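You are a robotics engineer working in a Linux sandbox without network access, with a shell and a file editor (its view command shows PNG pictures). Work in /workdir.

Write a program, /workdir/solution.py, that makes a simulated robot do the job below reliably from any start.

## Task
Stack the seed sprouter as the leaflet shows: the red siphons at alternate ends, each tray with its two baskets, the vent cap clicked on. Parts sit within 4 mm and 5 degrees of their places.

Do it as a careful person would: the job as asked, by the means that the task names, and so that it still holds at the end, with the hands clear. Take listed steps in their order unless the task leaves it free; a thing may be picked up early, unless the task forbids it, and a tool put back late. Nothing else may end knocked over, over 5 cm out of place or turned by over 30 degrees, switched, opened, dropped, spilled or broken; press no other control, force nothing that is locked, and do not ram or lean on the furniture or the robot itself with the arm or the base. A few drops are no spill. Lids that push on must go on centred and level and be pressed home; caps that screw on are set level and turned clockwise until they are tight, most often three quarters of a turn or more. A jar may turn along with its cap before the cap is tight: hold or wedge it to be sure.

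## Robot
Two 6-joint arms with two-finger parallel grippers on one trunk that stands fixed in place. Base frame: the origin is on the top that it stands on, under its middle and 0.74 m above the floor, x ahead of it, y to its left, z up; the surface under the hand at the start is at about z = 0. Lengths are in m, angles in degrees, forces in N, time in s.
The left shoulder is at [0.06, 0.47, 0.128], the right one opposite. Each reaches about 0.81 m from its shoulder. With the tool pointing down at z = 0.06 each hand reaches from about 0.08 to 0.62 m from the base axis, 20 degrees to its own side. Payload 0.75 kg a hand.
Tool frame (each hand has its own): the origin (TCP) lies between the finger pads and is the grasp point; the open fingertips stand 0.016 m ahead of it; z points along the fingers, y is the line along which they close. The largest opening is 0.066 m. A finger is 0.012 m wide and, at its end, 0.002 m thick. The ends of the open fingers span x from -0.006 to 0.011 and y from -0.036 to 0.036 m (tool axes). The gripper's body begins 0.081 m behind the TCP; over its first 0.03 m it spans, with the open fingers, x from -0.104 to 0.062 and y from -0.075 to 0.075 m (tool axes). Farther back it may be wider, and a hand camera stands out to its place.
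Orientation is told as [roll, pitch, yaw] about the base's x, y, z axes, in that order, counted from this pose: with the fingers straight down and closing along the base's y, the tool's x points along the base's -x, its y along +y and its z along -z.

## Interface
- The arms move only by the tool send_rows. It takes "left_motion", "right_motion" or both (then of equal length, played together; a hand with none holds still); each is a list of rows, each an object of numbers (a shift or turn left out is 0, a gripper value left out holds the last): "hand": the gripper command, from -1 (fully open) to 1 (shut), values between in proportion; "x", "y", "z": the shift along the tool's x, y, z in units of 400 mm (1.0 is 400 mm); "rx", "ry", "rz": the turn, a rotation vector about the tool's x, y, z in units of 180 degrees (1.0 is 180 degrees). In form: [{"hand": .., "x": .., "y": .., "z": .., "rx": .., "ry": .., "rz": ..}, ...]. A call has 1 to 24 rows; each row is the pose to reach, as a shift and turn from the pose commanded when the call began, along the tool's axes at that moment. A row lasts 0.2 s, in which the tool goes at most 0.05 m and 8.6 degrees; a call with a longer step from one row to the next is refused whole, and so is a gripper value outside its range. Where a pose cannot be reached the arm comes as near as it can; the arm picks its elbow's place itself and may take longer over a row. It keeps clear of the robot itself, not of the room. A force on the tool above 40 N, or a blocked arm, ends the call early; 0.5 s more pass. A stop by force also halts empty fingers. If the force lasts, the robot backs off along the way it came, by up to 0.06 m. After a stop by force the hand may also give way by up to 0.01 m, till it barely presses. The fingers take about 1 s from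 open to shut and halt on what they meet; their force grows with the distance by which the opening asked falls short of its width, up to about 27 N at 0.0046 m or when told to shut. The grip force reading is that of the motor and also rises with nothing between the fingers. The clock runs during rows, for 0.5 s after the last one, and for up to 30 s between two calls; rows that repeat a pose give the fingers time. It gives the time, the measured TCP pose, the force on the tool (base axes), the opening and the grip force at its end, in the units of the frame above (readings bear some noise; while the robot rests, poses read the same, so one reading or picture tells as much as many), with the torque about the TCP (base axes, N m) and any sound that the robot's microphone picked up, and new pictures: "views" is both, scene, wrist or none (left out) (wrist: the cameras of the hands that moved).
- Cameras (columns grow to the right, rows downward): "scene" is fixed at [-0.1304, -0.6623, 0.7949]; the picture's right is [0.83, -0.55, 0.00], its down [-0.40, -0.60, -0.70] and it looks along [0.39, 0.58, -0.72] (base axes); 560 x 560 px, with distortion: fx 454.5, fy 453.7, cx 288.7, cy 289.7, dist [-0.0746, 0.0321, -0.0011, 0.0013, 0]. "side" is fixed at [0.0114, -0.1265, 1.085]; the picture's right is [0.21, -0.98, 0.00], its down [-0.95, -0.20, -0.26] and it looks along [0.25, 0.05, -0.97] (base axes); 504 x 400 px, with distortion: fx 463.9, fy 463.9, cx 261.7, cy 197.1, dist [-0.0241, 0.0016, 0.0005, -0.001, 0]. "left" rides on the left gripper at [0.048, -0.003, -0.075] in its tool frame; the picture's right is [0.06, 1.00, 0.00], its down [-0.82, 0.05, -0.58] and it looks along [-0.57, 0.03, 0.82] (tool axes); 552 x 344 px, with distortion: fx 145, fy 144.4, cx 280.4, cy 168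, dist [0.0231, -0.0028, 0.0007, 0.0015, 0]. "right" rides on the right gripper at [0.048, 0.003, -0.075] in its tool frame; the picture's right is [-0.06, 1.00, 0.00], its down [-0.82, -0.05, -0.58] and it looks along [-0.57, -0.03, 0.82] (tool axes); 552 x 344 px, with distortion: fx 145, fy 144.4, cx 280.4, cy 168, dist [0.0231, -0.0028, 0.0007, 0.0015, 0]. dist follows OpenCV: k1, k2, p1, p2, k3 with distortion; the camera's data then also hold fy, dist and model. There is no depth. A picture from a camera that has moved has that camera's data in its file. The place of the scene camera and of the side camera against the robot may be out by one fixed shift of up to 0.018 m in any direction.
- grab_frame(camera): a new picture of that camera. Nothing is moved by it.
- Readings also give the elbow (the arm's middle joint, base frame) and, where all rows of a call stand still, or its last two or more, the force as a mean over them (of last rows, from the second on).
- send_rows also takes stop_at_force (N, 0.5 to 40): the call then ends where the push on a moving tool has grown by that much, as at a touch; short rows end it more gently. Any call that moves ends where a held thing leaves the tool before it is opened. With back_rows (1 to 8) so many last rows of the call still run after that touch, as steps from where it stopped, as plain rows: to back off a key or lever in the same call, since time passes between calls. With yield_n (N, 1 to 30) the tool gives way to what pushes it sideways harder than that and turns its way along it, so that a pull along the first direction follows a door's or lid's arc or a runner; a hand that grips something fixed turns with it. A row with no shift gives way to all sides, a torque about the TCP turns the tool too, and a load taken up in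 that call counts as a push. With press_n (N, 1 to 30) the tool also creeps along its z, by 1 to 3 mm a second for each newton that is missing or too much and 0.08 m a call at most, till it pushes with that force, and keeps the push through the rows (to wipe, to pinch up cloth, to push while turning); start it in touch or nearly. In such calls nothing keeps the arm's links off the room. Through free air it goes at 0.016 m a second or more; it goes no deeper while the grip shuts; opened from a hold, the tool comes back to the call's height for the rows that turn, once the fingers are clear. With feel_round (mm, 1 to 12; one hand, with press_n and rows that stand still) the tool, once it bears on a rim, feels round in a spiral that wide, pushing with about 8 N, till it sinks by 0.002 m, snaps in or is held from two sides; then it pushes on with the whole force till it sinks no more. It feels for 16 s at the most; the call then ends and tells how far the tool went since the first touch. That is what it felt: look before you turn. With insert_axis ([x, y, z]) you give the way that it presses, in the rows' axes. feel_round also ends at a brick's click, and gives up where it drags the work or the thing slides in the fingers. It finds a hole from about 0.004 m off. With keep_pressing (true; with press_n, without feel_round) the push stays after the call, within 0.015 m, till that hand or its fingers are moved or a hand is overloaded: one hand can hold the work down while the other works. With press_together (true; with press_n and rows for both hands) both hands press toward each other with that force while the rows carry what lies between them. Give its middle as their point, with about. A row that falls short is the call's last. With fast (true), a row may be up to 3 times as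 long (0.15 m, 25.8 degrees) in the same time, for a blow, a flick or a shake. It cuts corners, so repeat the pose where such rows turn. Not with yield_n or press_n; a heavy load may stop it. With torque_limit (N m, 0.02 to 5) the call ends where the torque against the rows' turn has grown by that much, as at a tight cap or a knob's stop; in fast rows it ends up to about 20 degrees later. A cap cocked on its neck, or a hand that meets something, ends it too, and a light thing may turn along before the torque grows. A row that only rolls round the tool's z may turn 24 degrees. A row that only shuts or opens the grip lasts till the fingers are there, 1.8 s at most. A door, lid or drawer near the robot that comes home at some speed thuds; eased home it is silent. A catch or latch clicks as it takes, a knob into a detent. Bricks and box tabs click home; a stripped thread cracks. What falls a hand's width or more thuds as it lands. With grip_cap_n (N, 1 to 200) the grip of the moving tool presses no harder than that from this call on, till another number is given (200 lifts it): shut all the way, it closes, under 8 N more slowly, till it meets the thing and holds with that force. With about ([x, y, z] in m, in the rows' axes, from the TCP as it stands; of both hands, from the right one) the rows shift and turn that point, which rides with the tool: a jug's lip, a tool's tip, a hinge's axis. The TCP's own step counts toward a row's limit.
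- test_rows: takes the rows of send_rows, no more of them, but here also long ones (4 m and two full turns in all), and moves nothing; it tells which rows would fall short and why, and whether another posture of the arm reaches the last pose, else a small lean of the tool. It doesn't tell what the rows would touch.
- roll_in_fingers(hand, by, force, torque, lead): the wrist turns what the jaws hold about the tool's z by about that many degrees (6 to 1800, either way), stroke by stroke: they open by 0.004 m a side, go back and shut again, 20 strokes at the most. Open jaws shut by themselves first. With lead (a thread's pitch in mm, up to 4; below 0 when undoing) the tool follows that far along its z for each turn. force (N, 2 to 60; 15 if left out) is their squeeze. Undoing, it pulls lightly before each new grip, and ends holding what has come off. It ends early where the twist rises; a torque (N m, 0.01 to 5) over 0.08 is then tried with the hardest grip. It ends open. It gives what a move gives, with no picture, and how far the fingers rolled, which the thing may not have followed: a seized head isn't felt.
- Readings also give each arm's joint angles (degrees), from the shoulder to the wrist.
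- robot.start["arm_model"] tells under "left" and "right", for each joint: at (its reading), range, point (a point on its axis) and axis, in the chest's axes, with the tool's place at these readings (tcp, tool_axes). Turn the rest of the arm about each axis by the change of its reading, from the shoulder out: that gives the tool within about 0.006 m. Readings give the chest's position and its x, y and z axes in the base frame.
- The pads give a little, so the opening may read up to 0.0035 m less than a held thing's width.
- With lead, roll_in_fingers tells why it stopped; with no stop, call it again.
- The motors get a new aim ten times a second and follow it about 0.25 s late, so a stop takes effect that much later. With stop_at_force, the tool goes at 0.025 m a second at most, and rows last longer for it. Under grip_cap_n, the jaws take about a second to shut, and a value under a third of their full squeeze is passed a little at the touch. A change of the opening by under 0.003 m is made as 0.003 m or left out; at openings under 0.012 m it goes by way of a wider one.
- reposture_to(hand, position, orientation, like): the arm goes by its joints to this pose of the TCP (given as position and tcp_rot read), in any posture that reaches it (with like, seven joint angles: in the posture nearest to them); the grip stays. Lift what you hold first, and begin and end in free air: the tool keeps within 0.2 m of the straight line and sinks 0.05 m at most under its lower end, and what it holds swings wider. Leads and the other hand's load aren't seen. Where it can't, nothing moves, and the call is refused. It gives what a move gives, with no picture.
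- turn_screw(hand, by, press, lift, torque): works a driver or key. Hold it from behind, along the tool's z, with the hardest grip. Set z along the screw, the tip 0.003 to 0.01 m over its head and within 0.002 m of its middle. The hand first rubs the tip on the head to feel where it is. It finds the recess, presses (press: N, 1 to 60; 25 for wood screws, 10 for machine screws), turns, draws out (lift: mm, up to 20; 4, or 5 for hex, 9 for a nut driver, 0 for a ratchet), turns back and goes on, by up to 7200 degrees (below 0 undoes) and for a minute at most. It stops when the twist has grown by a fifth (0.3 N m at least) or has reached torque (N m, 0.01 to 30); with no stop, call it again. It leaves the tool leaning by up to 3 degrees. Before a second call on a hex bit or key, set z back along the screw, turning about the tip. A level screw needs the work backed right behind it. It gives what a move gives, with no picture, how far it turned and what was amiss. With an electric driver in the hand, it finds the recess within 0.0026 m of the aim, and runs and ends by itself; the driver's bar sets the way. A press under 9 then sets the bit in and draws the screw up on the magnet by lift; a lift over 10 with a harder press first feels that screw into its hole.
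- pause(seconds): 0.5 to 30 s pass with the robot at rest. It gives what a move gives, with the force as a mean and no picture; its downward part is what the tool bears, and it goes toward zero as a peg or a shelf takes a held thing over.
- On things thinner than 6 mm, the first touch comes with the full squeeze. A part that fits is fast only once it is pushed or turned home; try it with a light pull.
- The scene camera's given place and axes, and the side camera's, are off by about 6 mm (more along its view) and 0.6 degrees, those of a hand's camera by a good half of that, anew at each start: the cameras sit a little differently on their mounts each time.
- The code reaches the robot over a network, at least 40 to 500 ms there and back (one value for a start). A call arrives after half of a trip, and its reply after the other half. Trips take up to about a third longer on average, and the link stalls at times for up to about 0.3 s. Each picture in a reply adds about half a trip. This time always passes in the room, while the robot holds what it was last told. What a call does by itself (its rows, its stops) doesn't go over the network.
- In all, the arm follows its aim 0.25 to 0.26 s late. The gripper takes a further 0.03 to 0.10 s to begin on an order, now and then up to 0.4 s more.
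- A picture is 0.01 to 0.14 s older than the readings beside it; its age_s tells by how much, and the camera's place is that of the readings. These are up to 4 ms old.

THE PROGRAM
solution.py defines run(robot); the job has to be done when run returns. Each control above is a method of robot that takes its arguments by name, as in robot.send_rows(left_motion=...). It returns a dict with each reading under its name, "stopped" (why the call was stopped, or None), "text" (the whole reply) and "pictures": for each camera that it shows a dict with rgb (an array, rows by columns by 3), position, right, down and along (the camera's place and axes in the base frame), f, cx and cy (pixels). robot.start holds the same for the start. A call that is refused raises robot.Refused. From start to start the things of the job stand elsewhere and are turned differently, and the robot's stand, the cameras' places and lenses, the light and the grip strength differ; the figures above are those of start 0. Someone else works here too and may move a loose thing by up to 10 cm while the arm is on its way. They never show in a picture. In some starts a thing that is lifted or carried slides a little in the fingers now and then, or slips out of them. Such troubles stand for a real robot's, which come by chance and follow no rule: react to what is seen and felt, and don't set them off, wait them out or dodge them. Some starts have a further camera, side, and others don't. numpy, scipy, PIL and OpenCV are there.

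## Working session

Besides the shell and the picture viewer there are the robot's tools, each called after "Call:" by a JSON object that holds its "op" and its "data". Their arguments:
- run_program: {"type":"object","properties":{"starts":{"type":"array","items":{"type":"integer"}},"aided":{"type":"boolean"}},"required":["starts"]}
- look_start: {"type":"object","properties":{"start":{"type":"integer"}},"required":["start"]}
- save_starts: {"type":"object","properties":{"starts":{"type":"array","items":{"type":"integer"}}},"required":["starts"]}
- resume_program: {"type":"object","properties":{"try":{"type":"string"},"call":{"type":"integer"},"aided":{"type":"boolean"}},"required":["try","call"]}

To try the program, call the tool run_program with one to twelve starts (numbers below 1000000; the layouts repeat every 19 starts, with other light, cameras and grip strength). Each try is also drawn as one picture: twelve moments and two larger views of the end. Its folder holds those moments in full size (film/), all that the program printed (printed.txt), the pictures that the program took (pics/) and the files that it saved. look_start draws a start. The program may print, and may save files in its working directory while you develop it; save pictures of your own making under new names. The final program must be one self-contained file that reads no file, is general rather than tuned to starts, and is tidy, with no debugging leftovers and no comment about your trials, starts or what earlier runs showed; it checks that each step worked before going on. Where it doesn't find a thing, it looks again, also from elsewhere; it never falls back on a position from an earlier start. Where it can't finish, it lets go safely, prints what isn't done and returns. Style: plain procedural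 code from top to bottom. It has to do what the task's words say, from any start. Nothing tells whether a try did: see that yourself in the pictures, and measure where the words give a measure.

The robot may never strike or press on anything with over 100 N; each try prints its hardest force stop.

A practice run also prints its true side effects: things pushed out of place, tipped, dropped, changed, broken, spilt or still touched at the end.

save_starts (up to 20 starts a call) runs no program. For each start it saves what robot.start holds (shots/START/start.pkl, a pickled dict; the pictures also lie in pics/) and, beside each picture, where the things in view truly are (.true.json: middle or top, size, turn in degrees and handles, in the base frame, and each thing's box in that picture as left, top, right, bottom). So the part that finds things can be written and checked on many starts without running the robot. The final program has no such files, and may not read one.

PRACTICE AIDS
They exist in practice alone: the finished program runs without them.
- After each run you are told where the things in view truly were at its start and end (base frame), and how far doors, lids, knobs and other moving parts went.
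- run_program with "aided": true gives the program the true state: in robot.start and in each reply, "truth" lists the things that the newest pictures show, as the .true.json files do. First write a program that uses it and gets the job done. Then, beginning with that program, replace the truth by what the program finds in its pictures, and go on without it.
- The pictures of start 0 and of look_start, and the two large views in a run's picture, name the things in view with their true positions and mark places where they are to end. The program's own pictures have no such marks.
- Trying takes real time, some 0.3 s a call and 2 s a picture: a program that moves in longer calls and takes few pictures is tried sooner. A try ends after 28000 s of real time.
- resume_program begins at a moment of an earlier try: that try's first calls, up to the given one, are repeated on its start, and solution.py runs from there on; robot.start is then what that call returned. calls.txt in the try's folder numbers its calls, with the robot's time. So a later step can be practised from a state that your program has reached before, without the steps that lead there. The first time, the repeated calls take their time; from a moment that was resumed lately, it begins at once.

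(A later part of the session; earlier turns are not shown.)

```bash
cd /workdir; ls; wc -l src/*.py; cat runs/020_start58/dbg.txt | head -200
```

```text
a5.py
ba.py
ba2.py
ba3.py
base0.py
build.sh
dev1.py
dev2.py
devlib.py
devq.py
dump.py
ed.py
ex1.py
ex2.py
ex3.py
ex4.py
ex5.py
ex6.py
ex7.py
ex8.py
g1.py
g2.py
g3.py
g4.py
g5.py
g6.py
k1.py
kin0.py
lib0.py
m1.py
m2.py
mont.py
pics
plot0.py
rp.py
runs
shots
solution.py
src
start0
t1.py
t10.py
t2.py
t3.py
t4.py
t5.py
t6.py
t7.py
t8.py
t9.py
t9b.py
tmp
u1.py
u2.py
u3.py
u4.py
u5.py
u6.py
u7.py
u8.py
v1.py
v2.py
v3.py
v4.py
v5.py
v6.py
v7.py
v8.py
v9.py
vis0.py
w1.py
w10.py
w11.py
w2.py
w3.py
w4.py
w5.py
w6.py
w7.py
w8.py
w9.py
x1.py
x2.py
x3.py
x4.py
x5.py
z1.py
  263 src/p1_geometry.py
  163 src/p2_arm.py
  244 src/p3_vision.py
  214 src/p4_find.py
  232 src/p5_motion.py
  173 src/p6_plan.py
  132 src/p7_look.py
  348 src/p8_task.py
 1769 total
SURVEY [('orange basket', 11, 0), ('green basket', 11, 0), ('green basket', 8, 0), ('orange basket', 15, 0), ('purple basket', 10, 0), ('lid', 12, 0), ('siphon', 7, 0), ('siphon', 6, 0), ('siphon', 8, 0), ('purple basket', 5, 0), ('leaflet', 0, 0), ('dish', 18, 0), ('tray', 9, 0), ('vent cap', 11, 0), ('tray', 4, 0), ('tray', 4, 0), ('foot', 0, 0), ('pole', 0, 0), ('turret', 0, 0), ('turret', 0, 0)]
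PICK tray [0.068, 0.237, -0.0] left -90 0 cost 0.0 call 40 t 54.6
   look 43 thing 0.97/0.74 base -   TRUE [0.061, 0.228] yaw 1.0 tilt 0 z [0.0, 0.046]
   look 45 thing 0.93/0.62 base -   TRUE [0.061, 0.228] yaw 1.0 tilt 0 z [0.0, 0.046]
   settle 6 [  0.8   0.8  -0.4 |  0.4  -0.0   0.1] -> [ -0.4   0.5  -0.8 |  0.3  -0.1   0.2]
   grip 5.1
   look 54 thing 0.94/0.57 base -   TRUE [0.061, 0.228] yaw 1.0 tilt 0 z [0.0, 0.046]
   look 56 thing 0.88/0.45 base -  d[ -0.1  -0.4  -0.4 |  0.2   0.0  -0.3] TRUE [0.062, 0.229] yaw 1.0 tilt 0 z [0.059, 0.106]
  PLACE on dish call 56
   look 58 thing 1.00/0.22 base 0.97/0.49 rel[ -1.5 -29.4  57.9 | -0.1  -0.1   0.7] d[ -0.1   0.1  -0.4 | -0.2   0.0   0.2] TRUE [0.257, 0.061] yaw -86.0 tilt 0 z [0.106, 0.152]
  LOWER nudge [0. 0. 0.]
   look 60 thing 0.99/0.21 base 1.00/0.42 rel[ -1.0   0.1  10.6 | -0.2   0.0   0.3] d[ -0.1   0.0  -0.2 | -0.1  -0.0   0.1] TRUE [0.287, 0.062] yaw -86.0 tilt 0 z [0.058, 0.105]
   settle 1 [  0.4  -1.9   1.3 | -0.8  -0.6  -0.3] -> [  0.1  -0.0   2.0 | -0.2  -0.1   0.0]
   dip 62 rel[  0.3  -0.1   2.0 | -0.1   0.3  -0.2] lag 6.2 F [-4.7, 6.9, 7.9]
   look 63 thing 0.87/0.21 base 1.00/0.41 rel[ -0.0  -0.0   1.9 | -0.1   0.7  -0.1] d[ -0.3   0.1  -0.3 |  0.0   0.4   0.1] TRUE [0.286, 0.061] yaw -86.0 tilt 2 z [0.047, 0.098]
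   look 66 thing 1.00/0.25 base 1.00/0.39 rel[ -2.5  -0.7   0.8 |  0.0   1.6  -0.1]  TRUE [0.286, 0.061] yaw -86.0 tilt 2 z [0.047, 0.098]
  DONE tray True
PICK green basket [0.451, 0.357, -0.0] left 90 0 cost 3.0 call 66 t 118.3
   look 69 thing 1.00/0.76 base -   TRUE [0.441, 0.353] yaw 114.0 tilt 0 z [0.0, 0.03]
   look 71 thing 1.00/0.69 base -   TRUE [0.441, 0.353] yaw 114.0 tilt 0 z [0.0, 0.03]
   grip 6.6
   look 74 thing 1.00/0.57 base -   TRUE [0.441, 0.353] yaw 114.0 tilt 0 z [0.0, 0.03]
   look 76 thing 1.00/0.57 base -  d[  0.0   0.0  -0.1 |  0.0  -0.0  -0.1] TRUE [0.442, 0.352] yaw 114.0 tilt 0 z [0.06, 0.09]
  PLACE on tray call 76
   look 79 thing 0.99/0.58 base 1.00/0.19 rel[  0.1  -0.3  57.9 | -0.4   0.0  -0.2] d[ -0.1   0.1  -0.3 | -0.3  -0.0   0.1] TRUE [0.283, 0.117] yaw -87.0 tilt 0 z [0.114, 0.144]
  LOWER nudge [0. 0. 0.]
   look 81 thing 1.00/0.57 base 0.98/0.19 rel[ -0.1  -0.4  43.2 | -0.7  -0.2  -0.1] d[ -0.0   0.0  -0.2 | -0.3  -0.0   0.0] TRUE [0.283, 0.118] yaw -87.0 tilt 0 z [0.099, 0.13]
   settle 7 [  0.6  -0.5  -0.3 | -0.6  -1.2   0.1] -> [  0.1   0.5  -0.0 |  0.1  -0.2   0.3]
   dip 89 rel[ -0.2  -0.3  30.1 | -0.7   0.7  -0.2] lag 0.0 F [-3.1, 3.5, 1.3]
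   step 90 rel[ -0.2   0.4  22.1 | -0.3   0.1  -0.0] lag 0.1 F [3.1, -5.1, 2.6]
   step 91 rel[ -0.2   0.2  14.3 | -0.3  -0.1  -0.1] lag 0.3 F [1.6, -1.2, 2.7]
   step 92 rel[ -0.5  -0.1   6.1 | -0.3  -0.2  -0.1] lag 0.1 F [1.0, -1.1, 4.8]
   step 93 rel[  0.5   0.3   3.2 |  0.2  -0.4   0.1] lag 5.2 F [1.2, 1.1, 16.9]
   look 94 thing 1.00/0.57 base 1.00/0.21 rel[  0.1   0.0   2.6 |  0.1  -0.5  -0.1] d[ -0.2  -0.0  -0.2 | -0.2   0.0  -0.1] TRUE [0.283, 0.118] yaw -87.0 tilt 2 z [0.059, 0.091]
   look 97 thing 1.00/0.75 base 1.00/0.33 rel[  0.5   0.2   1.5 | -0.5  -0.1  -0.2]  TRUE [0.284, 0.117] yaw -87.0 tilt 2 z [0.059, 0.091]
  DONE green basket True
PICK green basket [0.405, 0.196, -0.0] left 90 8 cost 0.3 call 97 t 163.7
   look 100 thing 1.00/0.88 base -   TRUE [0.399, 0.193] yaw -174.0 tilt 0 z [0.0, 0.03]
   look 102 thing 1.00/0.71 base -   TRUE [0.399, 0.193] yaw -174.0 tilt 0 z [0.0, 0.03]
   settle 6 [ -0.6   0.0  -0.1 |  0.3  -0.2   0.2] -> [ -0.0  -0.1  -0.8 |  0.2  -0.3   0.1]
   grip 6.6
   look 111 thing 0.97/0.58 base -   TRUE [0.399, 0.193] yaw -174.0 tilt 0 z [0.0, 0.03]
   look 113 thing 0.97/0.58 base -  d[  0.3  -0.3  -0.5 | -0.8   0.1  -0.1] TRUE [0.4, 0.194] yaw -174.0 tilt 0 z [0.059, 0.089]
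  PLACE on tray call 113
   look 116 thing 0.96/0.39 base 0.98/0.31 rel[ -0.5   0.3  58.1 |  0.3   0.2   0.0] SLID[  0.1  -0.4  -1.6 |  0.2   0.0   0.1] TRUE [0.287, 0.054] yaw -87.0 tilt 2 z [0.116, 0.148]
  LOWER nudge [0. 0. 0.]
   look 118 thing 1.00/0.39 base 0.99/0.26 rel[  0.1   0.6  42.1 |  0.4   0.3  -0.3] d[  0.0  -0.2  -0.3 |  0.1  -0.0   0.0] TRUE [0.286, 0.054] yaw -87.0 tilt 2 z [0.1, 0.132]
   settle 1 [  0.6  -0.1   0.8 | -0.5  -0.8   0.3] -> [ -0.1   0.4   0.3 |  0.0  -0.1   0.0]
   dip 120 rel[  0.1   0.1  30.4 |  0.3  -0.4  -0.1] lag 0.4 F [-2.1, 3.3, 2.0]
   step 121 rel[  0.5   0.3  23.0 |  0.3  -0.2   0.1] lag 1.0 F [3.2, -7.0, 2.9]
   step 122 rel[  0.3   0.2  12.7 |  0.2   0.0   0.3] lag -1.4 F [1.6, -1.4, 3.3]
   step 123 rel[  0.2   0.1   5.5 |  0.2   0.1   0.1] lag -0.5 F [0.3, -2.3, 3.4]
   step 124 rel[ -0.5   0.2  -0.6 | -0.0   0.3   0.1] lag 1.4 F [-0.1, -2.4, 6.8]
   step 125 rel[ -0.3  -0.1  -0.5 | -0.1   0.2  -0.0] lag 2.5 F [-3.6, 7.1, 4.9]
   look 126 thing 0.93/0.59 base 0.96/0.23 rel[ -0.1   0.1  -0.4 |  0.2   0.3   0.0] d[  0.4   0.2   0.3 |  0.3  -0.0   0.0] TRUE [0.287, 0.054] yaw -86.0 tilt 1 z [0.058, 0.09]
   look 129 thing 1.00/0.81 base 1.00/0.30 rel[ -0.5  -0.5  -1.5 |  1.3   0.7  -0.1]  TRUE [0.287, 0.054] yaw -86.0 tilt 2 z [0.058, 0.089]
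  DONE green basket True
PICK siphon [0.082, 0.063, 0.0] left 0 16 cost 3.2 call 129 t 207.8
   look 133 thing 1.00/1.00 base -   TRUE [0.077, 0.055] yaw -165.0 tilt 0 z [0.0, 0.029]
   look 135 thing 1.00/1.00 base -   TRUE [0.077, 0.055] yaw -165.0 tilt 0 z [0.0, 0.029]
   settle 2 [  0.8  -0.1  -0.1 |  0.0  -0.2  -0.6] -> [ -0.3   0.2  -0.4 |  0.1  -0.1  -0.1]
   grip 17.9
   look 140 thing 1.00/0.50 base -   TRUE [0.078, 0.054] yaw -165.0 tilt 0 z [0.0, 0.029]
   look 142 thing 1.00/0.49 base -  d[  0.4  -0.1  -0.4 | -0.6  -0.1  -0.0] TRUE [0.078, 0.055] yaw -165.0 tilt 0 z [0.06, 0.089]
  PLACE on tray call 142
   look 144 thing 1.00/0.47 base 1.00/0.32 rel[  0.9   1.3  59.6 |  0.1  -0.0   0.1] d[ -0.2  -0.2  -0.0 | -0.1   0.1  -0.0] TRUE [0.29, -0.001] yaw -141.0 tilt 2 z [0.116, 0.145]
  LOWER nudge [0. 0. 0.]
   look 146 thing 1.00/0.49 base 1.00/0.22 rel[  0.6   0.7  23.7 | -0.2   0.2   0.1] d[ -0.1  -0.1  -0.0 | -0.0   0.1   0.0] TRUE [0.29, -0.001] yaw -141.0 tilt 2 z [0.08, 0.109]
   settle 5 [ -0.1  -1.2   0.2 | -0.4  -0.5  -0.1] -> [ -0.1   0.0   0.3 | -0.3   0.1  -0.2]
   dip 152 rel[  0.4  -0.2  11.3 |  0.5  -0.2   0.2] lag 0.2 F [-1.5, 5.2, 1.0]
   step 153 rel[  0.9  -0.0   2.8 |  0.0  -0.4   0.2] lag -0.2 F [3.6, -6.7, 1.9]
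   step 154 rel[  0.4  -1.7   0.3 | -0.7  -0.2   0.1] lag 3.4 F [2.5, -5.3, 15.4]
   look 155 thing 1.00/0.49 base 1.00/0.16 rel[  0.3  -1.6   0.3 | -0.8  -0.2   0.1] d[ -0.1  -0.1  -0.1 | -0.1  -0.0   0.0] TRUE [0.29, -0.003] yaw -141.0 tilt 2 z [0.056, 0.086]
   look 158 thing 1.00/1.00 base 1.00/0.31 rel[ -0.5  -1.1   0.3 |  0.7  -0.3   0.5]  TRUE [0.29, -0.003] yaw -141.0 tilt 2 z [0.056, 0.086]
  DONE siphon True
PICK tray [0.069, -0.206, -0.0] right 90 -8 cost 1.8 call 158 t 265.8
   look 164 thing 1.00/0.68 base -   TRUE [0.069, -0.216] yaw 59.0 tilt 0 z [0.0, 0.046]
   look 166 thing 1.00/0.64 base -   TRUE [0.069, -0.216] yaw 59.0 tilt 0 z [0.0, 0.046]
   settle 1 [ -0.6  -0.1  -0.8 | -0.1   0.1   0.3] -> [ -0.2  -0.2  -0.7 | -0.1  -0.0   0.0]
   grip 5.1
   look 170 thing 0.99/0.65 base -   TRUE [0.069, -0.217] yaw 59.0 tilt 0 z [0.0, 0.046]
   look 172 thing 0.99/0.58 base -  d[  0.0   0.1  -0.2 |  0.0  -0.0   0.0] TRUE [0.069, -0.217] yaw 59.0 tilt 0 z [0.06, 0.106]
  PLACE on tray call 172
   look 175 thing 0.98/0.43 base 1.00/0.38 rel[  0.2  29.8  53.8 |  0.2  -0.0   0.2] d[ -0.1   0.1  -0.2 |  0.0   0.0   0.0] TRUE [0.258, 0.059] yaw 93.0 tilt 1 z [0.143, 0.192]
  LOWER nudge [0. 0. 0.]
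   look 177 thing 0.98/0.50 base - rel[  0.3   1.0   9.7 | -0.1   0.0  -0.0] d[  0.0   0.1  -0.1 | -0.0   0.0   0.0] TRUE [0.287, 0.061] yaw 93.0 tilt 1 z [0.099, 0.148]
   settle 4 [  1.0   0.2   2.3 |  0.7  -0.2   0.0] -> [  0.2   0.0   0.9 |  0.2  -0.1  -0.0]
   dip 182 rel[  0.1   0.4  -0.7 |  0.4   0.6   0.0] lag 3.5 F [-5.3, -12.4, 2.5]
   look 183 thing 0.98/0.50 base - rel[  0.3   0.6  -0.6 |  0.5   0.1   0.0] d[  0.3   0.1   0.1 |  0.1  -0.4   0.0] TRUE [0.288, 0.061] yaw 93.0 tilt 2 z [0.088, 0.139]
   look 186 thing 1.00/0.50 base - rel[  0.2  -0.4  -0.4 |  0.2  -1.2   0.0]  TRUE [0.288, 0.061] yaw 93.0 tilt 2 z [0.088, 0.139]
  DONE tray True
PICK orange basket [0.419, -0.006, -0.0] right 90 -16 cost 5.5 call 186 t 310.3
   look 191 thing 0.94/0.67 base -   TRUE [0.419, -0.008] yaw 29.0 tilt 0 z [0.0, 0.03]
   look 193 thing 1.00/0.61 base -   TRUE [0.419, -0.008] yaw 29.0 tilt 0 z [0.0, 0.03]
   settle 1 [  2.4  -0.1   1.7 |  0.1   0.0  -0.2] -> [  1.1   1.3   2.6 |  0.5   0.3  -0.2]
   grip 6.6
   look 197 thing 1.00/0.55 base -   TRUE [0.419, -0.008] yaw 29.0 tilt 0 z [0.0, 0.03]
   look 199 thing 1.00/0.55 base -  d[  0.2  -0.2   0.2 | -0.2  -0.0   0.1] TRUE [0.418, -0.008] yaw 29.0 tilt 1 z [0.048, 0.079]
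  PLACE on tray call 199
   detour 34
   look 203 thing 0.71/0.56 base 1.00/0.27 rel[ -0.5  -1.5  59.6 | -0.4   0.2   0.2] d[  0.1   0.3   0.1 | -0.3   0.0   0.1] TRUE [0.292, 0.006] yaw -87.0 tilt 1 z [0.157, 0.188]
  LOWER nudge [0. 0. 0.]
   look 205 thing 0.53/0.55 base 1.00/0.30 rel[ -1.2  -1.3  43.2 | -0.3   0.2   0.1] d[  0.0   0.0   0.0 |  0.0  -0.0   0.0] TRUE [0.292, 0.006] yaw -87.0 tilt 1 z [0.14, 0.172]
   settle 1 [  1.2  -0.7  -0.2 |  0.5  -0.6  -0.1] -> [  0.4   0.3   0.4 |  0.0  -0.2   0.1]
   dip 207 rel[ -0.5  -0.4  29.7 | -0.3  -0.6  -0.1] lag -0.4 F [-4.8, -12.6, -4.3]
   step 208 rel[ -0.6  -0.3  22.5 |  0.0   0.0  -0.2] lag 0.5 F [6.2, 17.7, 2.6]
   step 209 rel[ -0.2  -0.2  14.7 |  0.2   0.0  -0.1] lag 0.7 F [-0.3, 0.0, -2.3]
   step 210 rel[ -0.3  -0.0   6.7 |  0.4   0.2  -0.1] lag 0.7 F [2.0, 9.6, 2.8]
   step 211 rel[ -0.6   0.0   1.1 |  0.5   0.3  -0.0] lag 3.2 F [1.2, 4.1, 8.6]
   step 212 rel[ -0.5  -0.2   0.7 |  0.1   0.4  -0.2] lag 3.7 F [-2.3, -4.6, 5.1]
   look 213 thing 1.00/0.57 base 1.00/0.54 rel[ -0.9   0.0   0.7 | -0.4   0.3  -0.1] d[ -0.2   0.3  -0.1 | -0.5  -0.0   0.1] TRUE [0.293, 0.006] yaw -87.0 tilt 2 z [0.097, 0.129]
   look 216 thing 0.93/0.63 base 1.00/0.52 rel[ -1.6   0.4  -0.9 |  1.1   0.4   0.1]  TRUE [0.293, 0.007] yaw -87.0 tilt 2 z [0.097, 0.129]
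  DONE orange basket True
PICK orange basket [0.535, 0.08, 0.0] left 90 16 cost 1.1 call 216 t 363.3
   look 222 thing 0.99/0.96 base -   TRUE [0.532, 0.079] yaw 38.0 tilt 0 z [0.0, 0.03]
   look 224 thing 0.90/0.75 base -   TRUE [0.532, 0.079] yaw 38.0 tilt 0 z [0.0, 0.03]
   settle 1 [  1.5   0.1   1.8 | -0.1  -0.0  -0.6] -> [  0.6  -0.9   1.8 | -0.3   0.1  -0.6]
   settle 6 [  0.9  -0.2   1.6 | -0.2   0.2   0.2] -> [  0.2   0.1   0.3 | -0.0   0.2   0.1]
   grip 6.6
   look 234 thing 0.86/0.61 base -   TRUE [0.532, 0.079] yaw 38.0 tilt 0 z [0.0, 0.03]
   look 236 thing 0.89/0.63 base -  d[  0.3   1.1  -1.0 | -0.5   0.2  -0.2] TRUE [0.532, 0.08] yaw 39.0 tilt 0 z [0.057, 0.088]
  PLACE on tray call 236
   look 239 thing 0.98/0.45 base 1.00/0.39 rel[ -0.0   1.7  60.7 |  0.2  -0.1   0.0] d[  0.5   0.4  -0.2 |  0.2   0.2   0.1] TRUE [0.289, 0.069] yaw -86.0 tilt 0 z [0.161, 0.192]
  LOWER nudge [0. 0. 0.]
   look 241 thing 0.98/0.45 base 1.00/0.32 rel[ -0.5   0.7  42.1 |  0.1   0.3  -0.1] d[  0.2   0.2  -0.1 |  0.3   0.1   0.1] TRUE [0.288, 0.07] yaw -86.0 tilt 1 z [0.143, 0.173]
   settle 3 [ -1.0   0.4   0.7 | -1.1  -0.5   0.1] -> [ -0.1  -0.2  -0.3 |  0.1   0.0   0.0]
   dip 245 rel[ -0.8   0.0  28.2 | -0.6   0.9  -0.1] lag -1.7 F [-8.4, 10.7, -4.0]
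   step 246 rel[ -0.9   0.4  21.6 |  0.2  -0.0   0.4] lag -0.4 F [9.9, -12.6, 2.3]
   step 247 rel[ -0.0   0.3  12.0 |  0.1  -0.0   0.3] lag -2.0 F [-2.0, 1.8, 1.7]
   step 248 rel[ -0.0   0.2   5.8 |  0.0  -0.1   0.3] lag -0.2 F [4.9, -7.4, 3.5]
   step 249 rel[  0.6   0.7  -0.7 |  0.1  -0.2   0.2] lag 1.3 F [1.1, -3.1, 7.9]
   step 250 rel[  0.3   0.5  -0.5 | -0.0  -0.2  -0.1] lag 2.5 F [2.1, -2.6, 0.3]
   look 251 thing 0.98/0.64 base 0.89/0.22 rel[  0.3   0.4  -0.6 |  0.4  -0.3  -0.1] d[  0.1  -0.1  -0.0 |  0.4   0.0  -0.0] TRUE [0.287, 0.07] yaw -87.0 tilt 0 z [0.1, 0.131]
   look 254 thing 1.00/1.00 base 1.00/0.39 rel[ -1.6  -1.5   0.6 |  0.2   0.5  -0.3]  TRUE [0.287, 0.071] yaw -87.0 tilt 2 z [0.099, 0.131]
  DONE orange basket True
PICK siphon [0.175, 0.144, 0.0] left 0 -8 cost 1.8 call 254 t 417.7
   look 257 thing 1.00/1.00 base -   TRUE [0.169, 0.138] yaw -90.0 tilt 0 z [0.0, 0.029]
   look 259 thing 0.94/1.00 base -   TRUE [0.169, 0.138] yaw -90.0 tilt 0 z [0.0, 0.029]
   settle 1 [ -1.3  -1.1   0.2 | -0.1   0.0   0.2] -> [ -0.5  -1.0   0.5 |  0.0  -0.2  -0.2]
   settle 1 [  0.8   0.4  -0.5 | -0.0  -0.4  -0.2] -> [ -0.5  -0.0  -0.7 | -0.1  -0.1  -0.2]
   grip 17.9
   look 264 thing 1.00/0.45 base -   TRUE [0.17, 0.139] yaw -90.0 tilt 0 z [0.0, 0.029]
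   look 266 thing 0.84/0.42 base -  d[  0.7   0.3  -0.1 |  0.2  -0.2  -0.0] TRUE [0.17, 0.139] yaw -90.0 tilt 0 z [0.062, 0.091]
  PLACE on tray call 266
   look 269 thing 0.94/0.43 base 0.63/0.30 rel[  1.7   0.7  60.4 |  0.2   0.4   0.1] d[ -0.3   0.0  -0.1 | -0.0   0.2  -0.0] TRUE [0.282, 0.124] yaw 38.0 tilt 1 z [0.161, 0.19]
  LOWER nudge [0. 0. 0.]
   look 271 thing 1.00/0.43 base 0.58/0.33 rel[ -0.4  -0.0  22.3 | -0.1  -0.1   0.4] d[ -0.1   0.0  -0.1 |  0.1   0.1   0.0] TRUE [0.284, 0.124] yaw 39.0 tilt 2 z [0.122, 0.152]
   settle 1 [ -0.3   0.6   1.6 | -1.0  -0.4  -0.4] -> [ -0.3   0.3  -0.5 |  0.1   0.1  -0.2]
   dip 273 rel[ -0.4  -0.3  11.4 | -0.2  -0.4   0.1] lag 0.4 F [-2.4, 3.8, 0.5]
   step 274 rel[  0.2  -0.3   3.4 | -0.1  -0.2   0.0] lag 0.4 F [4.1, -6.1, 2.2]
   step 275 rel[ -0.1  -0.1   1.2 |  0.1   0.2  -0.0] lag 4.2 F [3.6, -6.2, 10.8]
   look 276 thing 1.00/0.43 base 0.54/0.35 rel[ -0.3  -0.1   1.1 |  0.1   0.2  -0.1] d[ -0.1   0.0  -0.1 |  0.0  -0.0  -0.0] TRUE [0.284, 0.125] yaw 38.0 tilt 1 z [0.101, 0.131]
   look 279 thing 1.00/1.00 base 0.69/0.42 rel[  0.4   0.3   0.6 | -0.2  -0.5  -0.0]  TRUE [0.283, 0.125] yaw 38.0 tilt 2 z [0.101, 0.131]
  DONE siphon True
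PICK tray [0.257, 0.29, 0.0] left 90 0 cost 0.0 call 279 t 457.1
   look 283 thing 1.00/0.63 base -   TRUE [0.249, 0.285] yaw -90.0 tilt 0 z [0.0, 0.046]
   look 285 thing 1.00/0.60 base -   TRUE [0.249, 0.285] yaw -90.0 tilt 0 z [0.0, 0.046]
   grip 5.1
   look 288 thing 0.95/0.53 base -   TRUE [0.249, 0.287] yaw -90.0 tilt 0 z [0.0, 0.046]
   look 290 thing 0.93/0.55 base -  d[ -0.2   0.1  -0.3 | -0.0   0.0   0.0] TRUE [0.25, 0.289] yaw -90.0 tilt 0 z [0.06, 0.106]
  PLACE on tray call 290
   look 292 thing 0.96/0.29 base 1.00/0.44 rel[ -1.1  28.5  57.8 | -0.1   0.1  -0.0] d[ -0.1   0.2  -0.2 |  0.2   0.2   0.1] TRUE [0.317, 0.062] yaw -86.0 tilt 1 z [0.187, 0.237]
  LOWER nudge [0. 0. 0.]
   look 294 thing 0.96/0.31 base 1.00/0.12 rel[ -1.0  -0.3   9.5 |  0.1   0.3  -0.1] d[ -0.0   0.0  -0.1 |  0.1   0.1   0.0] TRUE [0.288, 0.061] yaw -87.0 tilt 1 z [0.138, 0.188]
   settle 1 [  0.1  -0.5   2.3 | -1.0  -0.4   0.1] -> [ -0.4   0.2   1.3 | -0.2   0.1   0.1]
   dip 296 rel[  0.6   0.4   0.6 |  0.1   0.4  -0.1] lag 4.7 F [-4.6, 7.1, 4.9]
   look 297 thing 0.94/0.28 base 1.00/0.12 rel[  0.4   0.4   0.6 |  0.1   0.5  -0.1] d[ -0.1   0.0  -0.1 |  0.0   0.2   0.0] TRUE [0.289, 0.06] yaw -87.0 tilt 2 z [0.129, 0.18]
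   look 300 thing 1.00/0.32 base 1.00/0.11 rel[  0.2   0.6   0.3 |  0.2   0.9   0.0]  TRUE [0.289, 0.06] yaw -87.0 tilt 2 z [0.129, 0.18]
  DONE tray True
PICK purple basket [0.447, -0.281, -0.0] right 0 32 cost 10.6 call 300 t 486.5
   look 304 thing 0.99/1.00 base -   TRUE [0.45, -0.283] yaw -17.0 tilt 0 z [0.0, 0.03]
   look 306 thing 0.98/0.96 base -   TRUE [0.45, -0.283] yaw -17.0 tilt 0 z [0.0, 0.03]
   settle 1 [ -0.9  -1.5  -2.0 | -0.2   0.5  -0.3] -> [ -0.1   0.4  -1.4 |  0.1   0.3  -0.1]
   settle 1 [ -0.7  -0.4  -2.1 | -0.0   0.4  -0.0] -> [ -0.3  -0.5  -1.7 | -0.1   0.2  -0.0]
   grip 20.7
   look 311 thing 1.00/0.68 base -   TRUE [0.45, -0.282] yaw -17.0 tilt 0 z [0.0, 0.03]
   look 313 thing 0.99/0.67 base -  d[ -0.2   0.1   0.0 | -0.1  -0.0   0.2] TRUE [0.449, -0.282] yaw -17.0 tilt 0 z [0.059, 0.09]
  PLACE on tray call 313
   look 316 thing 0.97/0.68 base 1.00/0.17 rel[  3.1  -2.2  61.2 |  0.1  -0.1  -0.3] d[  0.0   0.1   0.2 | -0.0   0.1  -0.2] TRUE [0.284, 0.112] yaw 93.0 tilt 1 z [0.2, 0.232]
  LOWER nudge [0. 0. 0.]
   look 318 thing 0.97/0.68 base 1.00/0.16 rel[  0.3   0.0  51.8 |  0.6   0.3  -0.0] d[  0.0   0.1   0.1 |  0.0   0.1  -0.1] TRUE [0.286, 0.115] yaw 94.0 tilt 2 z [0.191, 0.223]
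   settle 6 [ -0.3   1.0  -8.9 |  0.2   0.3   0.0] -> [  0.3   0.2  -2.0 | -0.1   0.2  -0.1]
   dip 325 rel[ -0.2   0.0  27.4 | -0.2  -1.0   0.2] lag -2.8 F [-9.6, -19.2, -7.4]
   step 326 rel[ -0.1   0.2  19.1 | -0.2  -0.5  -0.2] lag -3.0 F [9.9, 22.0, 4.9]
   step 327 rel[ -0.5  -0.4  10.9 | -0.1  -0.1   0.1] lag -3.1 F [3.7, 8.8, -1.7]
   step 328 rel[ -0.1  -0.1   4.2 | -0.0  -0.3   0.0] lag -1.8 F [9.0, 19.6, 4.3]
   step 329 rel[  0.1  -0.3   2.1 |  0.1   0.3  -0.2] lag 4.2 F [9.4, 19.8, 5.8]
   look 330 thing 0.92/0.68 base 0.72/0.29 rel[ -0.7  -0.1   2.2 |  0.2   0.3  -0.2] d[ -0.0   0.1  -0.0 |  0.1   0.1  -0.0] TRUE [0.286, 0.117] yaw 93.0 tilt 2 z [0.141, 0.173]
   look 333 thing 1.00/1.00 base 1.00/0.50 rel[  0.8   0.9   2.0 |  0.4  -0.6   0.1]  TRUE [0.286, 0.117] yaw 94.0 tilt 2 z [0.141, 0.173]
  DONE purple basket True
PICK purple basket [0.444, -0.143, 0.0] right 90 32 cost 6.1 call 333 t 561.0
   look 337 thing 0.70/1.00 base -   TRUE [0.444, -0.145] yaw -33.0 tilt 0 z [0.0, 0.03]
   look 339 thing 0.99/0.85 base -   TRUE [0.444, -0.145] yaw -33.0 tilt 0 z [0.0, 0.03]
   settle 1 [ -1.0  -1.5  -0.6 | -0.1  -0.0  -0.1] -> [  0.0   0.4   0.7 |  0.4  -0.1  -0.2]
   settle 6 [  0.2  -0.5  -0.6 | -0.0  -0.1  -0.1] -> [  0.7   0.4  -0.4 |  0.2  -0.4   0.1]
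   grip 6.6
   look 349 thing 0.99/0.61 base -   TRUE [0.445, -0.146] yaw -34.0 tilt 0 z [0.0, 0.03]
   look 351 thing 0.99/0.61 base -  d[  0.1  -0.3  -0.3 | -0.3  -0.0  -0.1] TRUE [0.444, -0.146] yaw -34.0 tilt 1 z [0.058, 0.089]
  PLACE on tray call 351
   look 354 thing 0.99/0.47 base 1.00/0.36 rel[ -2.4   2.2  55.7 |  0.8   0.7   0.4] d[  0.0  -0.3   0.1 | -0.1   0.1  -0.0] TRUE [0.286, 0.049] yaw -86.0 tilt 2 z [0.193, 0.226]
```

```bash
cd /workdir; cat src/p8*.py
```

```text
# ---------------------------------------------------------------- taking and setting down

# How far a thing is over its seat when it first meets the part that takes it.
MOUTH = {"tray": 6 * MM, "lid": 6 * MM, "basket": 37 * MM, "siphon": 18 * MM, "cap": 18 * MM}
# Where a thing is tried next when it is caught at the mouth: ahead and to the left, in mm.
NUDGES = ((1.4, 0), (-1.4, 0), (0, 1.2), (0, -1.2), (2.6, 0), (-2.6, 0), (0, 0))


def confirm(robot, arm, thing):
    """Looks whether a thing is still where it is thought to be."""
    before = thing["T"]
    loosen_node(thing, spread(1.5, 0, 0, 1.5))
    view = look(robot, arm)
    if is_gone(thing):
        lose(thing)
        if discover(view, thing["sort"]):
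            track(view)
        raise Trouble(f"the {thing['sort']} is not where it was")
    if before[:3, 0] @ thing["T"][:3, 0] < 0:
        raise Trouble(f"the {thing['sort']} lies the other way round")


def is_holding(arm):
    return -4 * MM < arm["width"] - arm["plan"]["thickness"] < 2 * MM


def rise(robot, arm):
    glide(robot, arm, raised(tool_pose(arm), HOVER), 15 * MM)


def pick(robot, plan):
    arm, thing, grip = plan["arm"], plan["thing"], plan["grip"]
    depth = depth_of(thing, thing["base"])
    arm["plan"] = plan
    thing["tried"].append(plan["key"])
    set_grip(robot, arm, plan["opening"])
    travel(robot, arm, reach(arm, hover(arm, thing["T"] @ grip)))
    confirm(robot, arm, thing)
    glide(robot, arm, raised(thing["T"] @ grip, depth))
    confirm(robot, arm, thing)
    settle(robot, arm, raised(thing["T"] @ grip, depth), 2.5)
    glide(robot, arm, thing["T"] @ grip)
    settle(robot, arm, thing["T"] @ grip, 1.5)
    set_grip(robot, arm, 0)
    if not is_holding(arm):
        raise Trouble(f"the fingers did not close on the {thing['sort']}")
    # While it still stands, its height tells how far it is from the camera.
    loosen_node(thing, spread(1.2, 0.1, 0.4, 1.5))
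    reset_node(thing, predict(look(robot, arm), thing)[0], spread(0.4, 0.3, 0.3, 0.4))
    thing["hand"], arm["held"] = arm, thing
    rise(robot, arm)
    thing.update(base=TABLE, inside=None)
    loosen_grip(arm, 0.3, 0.5)
    look(robot, arm)
    if not is_holding(arm):
        raise Trouble(f"the {thing['sort']} has slipped")


def target(plan, lift):
    """The tool pose at which the held thing is by lift over its seat."""
    seat = plan["base"]["T"] @ plan["seat"] @ pose(plan["nudge"])
    return raised(seat @ inv(in_hand(plan["arm"])), lift)


def misfit(plan):
    """The pose of a thing in the frame of its seat."""
    return inv(plan["base"]["T"] @ plan["seat"]) @ world_pose(plan["thing"])


def is_seated(plan):
    T, kind = misfit(plan), plan["thing"]["kind"]
    corners = plan["thing"]["body"]["corners"] * (1, 1, 0)
    high = apply(T, corners)[:, 2].max()
    return high < (3.5 if kind in TIERS else 5.5) * MM and norm(T[:2, 3]) < 4 * MM


def lower(robot, plan, mouth):
    """Brings the held thing to the mouth of its seat, and down in short steps while it follows."""
    arm, is_cap = plan["arm"], plan["thing"]["kind"] == "cap" and plan["base"] is not TABLE
    glide(robot, arm, target(plan, mouth + 6 * MM))
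    look(robot, arm)
    settle(robot, arm, swung(arm, target(plan, mouth - 1 * MM), 7 * MM))
    lift = max(mouth - 7 * MM, -4 * MM) if mouth > 10 * MM else -4 * MM
    dip(robot, arm, target(plan, lift))
    if is_cap and misfit(plan)[2, 3] < lift + 3.5 * MM:
        glide(robot, arm, swung(arm, target(plan, 0), 5 * MM), 5 * MM)
        dip(robot, arm, target(plan, -3 * MM))
        press_home(robot, arm)
    while not is_cap and lift > -3 * MM and misfit(plan)[2, 3] < lift + 3.5 * MM:
        lift = max(lift - 8 * MM, -3 * MM)
        glide(robot, arm, target(plan, lift), 5 * MM, learn=False)
    look(robot, arm, touched=True)


def insert(robot, plan):
    """Lowers the held thing until it is home. If it is caught, it is tried a little to one side."""
    arm, thing = plan["arm"], plan["thing"]
    mouth = MOUTH[thing["kind"]]
    for ahead, left in NUDGES:
        arm["snapped"] = False
        lower(robot, plan, mouth)
        if arm["snapped"] if thing["kind"] == "cap" else is_seated(plan):
            return
        lean = misfit(plan)[:3, 2] * (1, 1, 0)
        if thing["kind"] in ROUND or norm(lean) < 1.5 * DEG:
            # Ahead is the hand's forward way; for a basket it is away from the divider.
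            x, y = -inv(plan["seat"])[:2, 3] if thing["kind"] == "basket" else -inv(in_hand(arm))[:2, 0]
            plan["nudge"] = apply(upright(0, 0, 0, np.arctan2(y, x)), np.array([ahead, left, 0]) * MM)
        else:
            plan["nudge"] += lean / norm(lean) * 1.2 * MM
        glide(robot, arm, raised(tool_pose(arm), mouth + 10 * MM - misfit(plan)[2, 3]))
        loosen_grip(arm, 0.5, 2)
        loosen_stack(1, 0.6)
        look(robot, arm, touched=True)
    raise Trouble(f"the {thing['sort']} does not go home")


def confirm_stack(robot, arm, base):
    for doubt in (0.7, 5):
        loosen_stack(doubt, doubt / 2)
        look(robot, arm)
        if not is_gone(base) or sum(map(in_sight, stacked())) > 1:
            return
    if base["kind"] == "dish":
        lose(base)
    raise Trouble("the stack is not where it was")


def inspect(robot, plan):
    """Looks whether a thing that was let go is in its seat. A tier then stands level on the one below."""
    thing, base = plan["thing"], plan["base"]
    thing["placed"] = True
    loosen_stack(1, 0.6)
    look(robot, plan["arm"])
    if not in_sight(thing):
        loosen_node(thing, spread(3, 3, 3, 3))
        look(robot, plan["arm"])
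    thing["placed"] = thing["kind"] == "cap" or is_seated(plan) and not is_gone(thing)
    if thing["placed"] and thing["kind"] in TIERS:
        jacobian = np.zeros((6, len(FILTER["cov"])))
        jacobian[:, thing["at"]] = np.eye(6)
        jacobian[:, base["at"]] = -adjoint(inv(thing["T"]) @ base["T"])
        narrow_filter(jacobian, spread(0.8, 0.2, 0.1, 0.6), -twist(misfit(plan)))
        for covered in [other for other in THINGS if other["inside"] is base]:
            forget(covered)


def place(robot, plan):
    arm, thing, base = plan["arm"], plan["thing"], plan["base"]
    aside = pose(-X * 30 * MM * (thing["kind"] in TIERS and base is not TABLE))
    travel(robot, arm, reach(arm, hover(arm, target(plan, 0) @ aside)))
    thing["inside"] = base if is_inside(thing, base) else None
    if base is TABLE:
        look(robot, arm)
        lower(robot, plan, 0)
    else:
        confirm_stack(robot, arm, base)
        insert(robot, plan)
    let_go(robot, plan)
    rise(robot, arm)
    arm["plan"] = None
    if base is not TABLE:
        inspect(robot, plan)


def let_go(robot, plan):
    arm, thing, base = plan["arm"], plan["thing"], plan["base"]
    T = world_pose(thing)
    if base is TABLE:
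        reset_node(thing, upright(*T[:2, 3], 0, yaw_of(T)), spread(2, 0.05, 0.02, 2))
    else:
        reset_node(thing, T, spread(1.2, 1.5, 1.2, 1.2))
    thing.update(hand=None, base=base, tried=[])
    arm["held"] = None
    set_grip(robot, arm, plan["thickness"] + 12 * MM)


def park(robot, plan):
    """Sets the held thing down on a free spot."""
    arm, thing = plan["arm"], plan["thing"]
    for spot in free_spots(thing):
        cost, turn = best_turn(arm, thing, spot, TABLE, inv(in_hand(arm)), plan["opening"])
        spot = spot @ upright(0, 0, 0, turn)
        if cost < 3 and way_to(arm, reach(arm, hover(arm, spot @ inv(in_hand(arm))))):
            place(robot, dict(plan, base=TABLE, seat=spot, nudge=np.zeros(3)))
            return
    raise Trouble(f"there is no room for the {thing['sort']}")


def recover(robot):
    """After a trouble: lifts the hand clear, and sets down what it still holds."""
    for arm in ARMS.values():
        plan = arm["plan"]
        if plan is None:
            continue
        take_readings(arm, robot.pause(seconds=1))
        if arm["held"] and not is_holding(arm):
            lose(arm["held"])
            arm["held"] = None
        if not arm["held"]:
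            set_grip(robot, arm, plan["opening"])
        if clearance(arm, arm["q"], carried_points(arm)) < 15 * MM:
            rise(robot, arm)
        if arm["held"]:
            find_dish(robot)
            park(robot, plan)
        arm["plan"] = None


# ---------------------------------------------------------------- the job

def find_dish(robot):
    if tiers():
        return
    search(robot, "dish", 1)
    if not of_sort("dish"):
        raise Trouble("the dish is not to be seen")
    dish = of_sort("dish")[0]
    dish["placed"] = True
    if dish["T"][1, 0] > 0:
        turn_about(dish)


def clear_the_way(robot):
    """Moves those parts aside that would be hard to get at once the stack has grown."""
    for sort in SORTS:
        for step, thing in assign(sort, 0):
            plan = choose(thing, step)
            if plan and plan["base"] is TABLE:
                try:
                    recover(robot)
                    pick(robot, plan)
                    place(robot, plan)
                except (Trouble, robot.Refused) as trouble:
                    print(f"{trouble}; going on")


def do_step(robot, step):
    sort = STEPS[step][0]
    recover(robot)
    search(robot, sort, 1)
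    if not loose(sort):
        raise Trouble(f"no {sort} is to be seen")
    astray = [thing for thing in loose(sort) if thing["base"] is not TABLE]
    thing = astray[0] if astray else assign(sort, step)[0][1]
    plan = choose(thing, step)
    if plan is None:
        lose(thing)
        raise Trouble(f"there is no way to the {sort}")
    pick(robot, plan)
    place(robot, plan)
    return thing["placed"]


def stack_up(robot):
    """Gives the steps that are not done."""
    for step in range(len(STEPS)):
        for _ in range(10):
            try:
                if do_step(robot, step):
                    break
            except (Trouble, robot.Refused) as trouble:
                print(f"{trouble}; trying again")
        else:
            return STEPS[step:]
    return []


def lean_of_stack(robot):
    """Looks at the stack with both hands. Gives how far the lid is seen to be off the dish's axis."""
    for lowest in range(len(tiers())):
        loosen_stack(1.2, 0.4, lowest)
    dish, lid = tiers()[0], tiers()[-1]
    seen = False
    for arm in sorted(ARMS.values(), key=lambda arm: arm["resting"]):
        set_grip(robot, arm, OPEN)
        q = front_view(arm, dish["T"][:3, 3])
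        if q is not None:
            travel(robot, arm, q)
            look(robot, arm)
            seen |= in_sight(dish) and in_sight(lid)
    offset = apply(inv(dish["T"]), lid["T"][:3, 3]) * (1, 1, 0)
    return dish["T"][:3, :3] @ offset if seen else np.zeros(3)


def nudge_lid(robot, shift):
    """Shuts the fingers on the vent cap a little to one side of it, which takes the lid along."""
    cap = of_sort("vent cap")[0]
    goal = upright(*(tiers()[-1]["T"] @ STEPS[-1][1])[:3, 3] + shift, np.arctan2(shift[1], shift[0]))
    point, _, [(_, _, opening, _)] = GRIPS["cap"]
    best = (np.inf, None, None)
    for pitch in np.array([0, 8, -8, 16, -16, 24, -24, 32, -32]) * DEG:
        for spin in np.array([90, -90, 75, -75, 105, -105]) * DEG:
            for arm in ARMS.values():
                T = goal @ hand_at(*np.array(point) * MM, spin, pitch) @ inv(PAD)
                cost = (pitch / (16 * DEG)) ** 2 + 8 * abs(np.cos(spin))
                if cost < best[0]:
                    cost += stance_cost(arm, T, finger_points(opening * MM), [cap, tiers()[-1]], 22 * MM)
                    best = min(best, (cost, arm, T), key=lambda choice: choice[0])
    _, arm, T = best
    if arm is None:
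        raise Trouble("there is no way to the vent cap")
    grip = inv(tiers()[-1]["T"]) @ T
    set_grip(robot, arm, opening * MM)
    travel(robot, arm, reach(arm, hover(arm, T)))
    look(robot, arm)
    glide(robot, arm, raised(tiers()[-1]["T"] @ grip, 22 * MM))
    look(robot, arm)
    glide(robot, arm, tiers()[-1]["T"] @ grip)
    settle(robot, arm, tiers()[-1]["T"] @ grip)
    set_grip(robot, arm, 0)
    set_grip(robot, arm, opening * MM)
    rise(robot, arm)


def straighten(robot):
    """Each tier has a little play on the one below. Where that adds up, the lid is brought back."""
    for _ in range(3):
        lean = lean_of_stack(robot)
        if norm(lean) < 1.3 * MM:
            return
        nudge_lid(robot, -lean / norm(lean) * min(norm(lean) + 0.5 * MM, 4 * MM))


def run(robot):
    for name in ("left", "right"):
        ARMS[name] = make_arm(robot.start, name)
    left_over = STEPS
    try:
        survey(robot)
        find_dish(robot)
        for sort in SORTS:
            search(robot, sort, SORTS[sort][1] - (sort == "dish"))
        clear_the_way(robot)
        left_over = stack_up(robot)
        if not left_over:
            straighten(robot)
    except (Trouble, robot.Refused) as trouble:
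        print(trouble)
    for _ in range(3):
        try:
            recover(robot)
            for arm in ARMS.values():
                rest(robot, arm)
            break
        except (Trouble, robot.Refused) as trouble:
            print(trouble)
    print("Not stacked: " + ", ".join(sort for sort, _ in left_over) if left_over else "The sprouter is stacked.")
```

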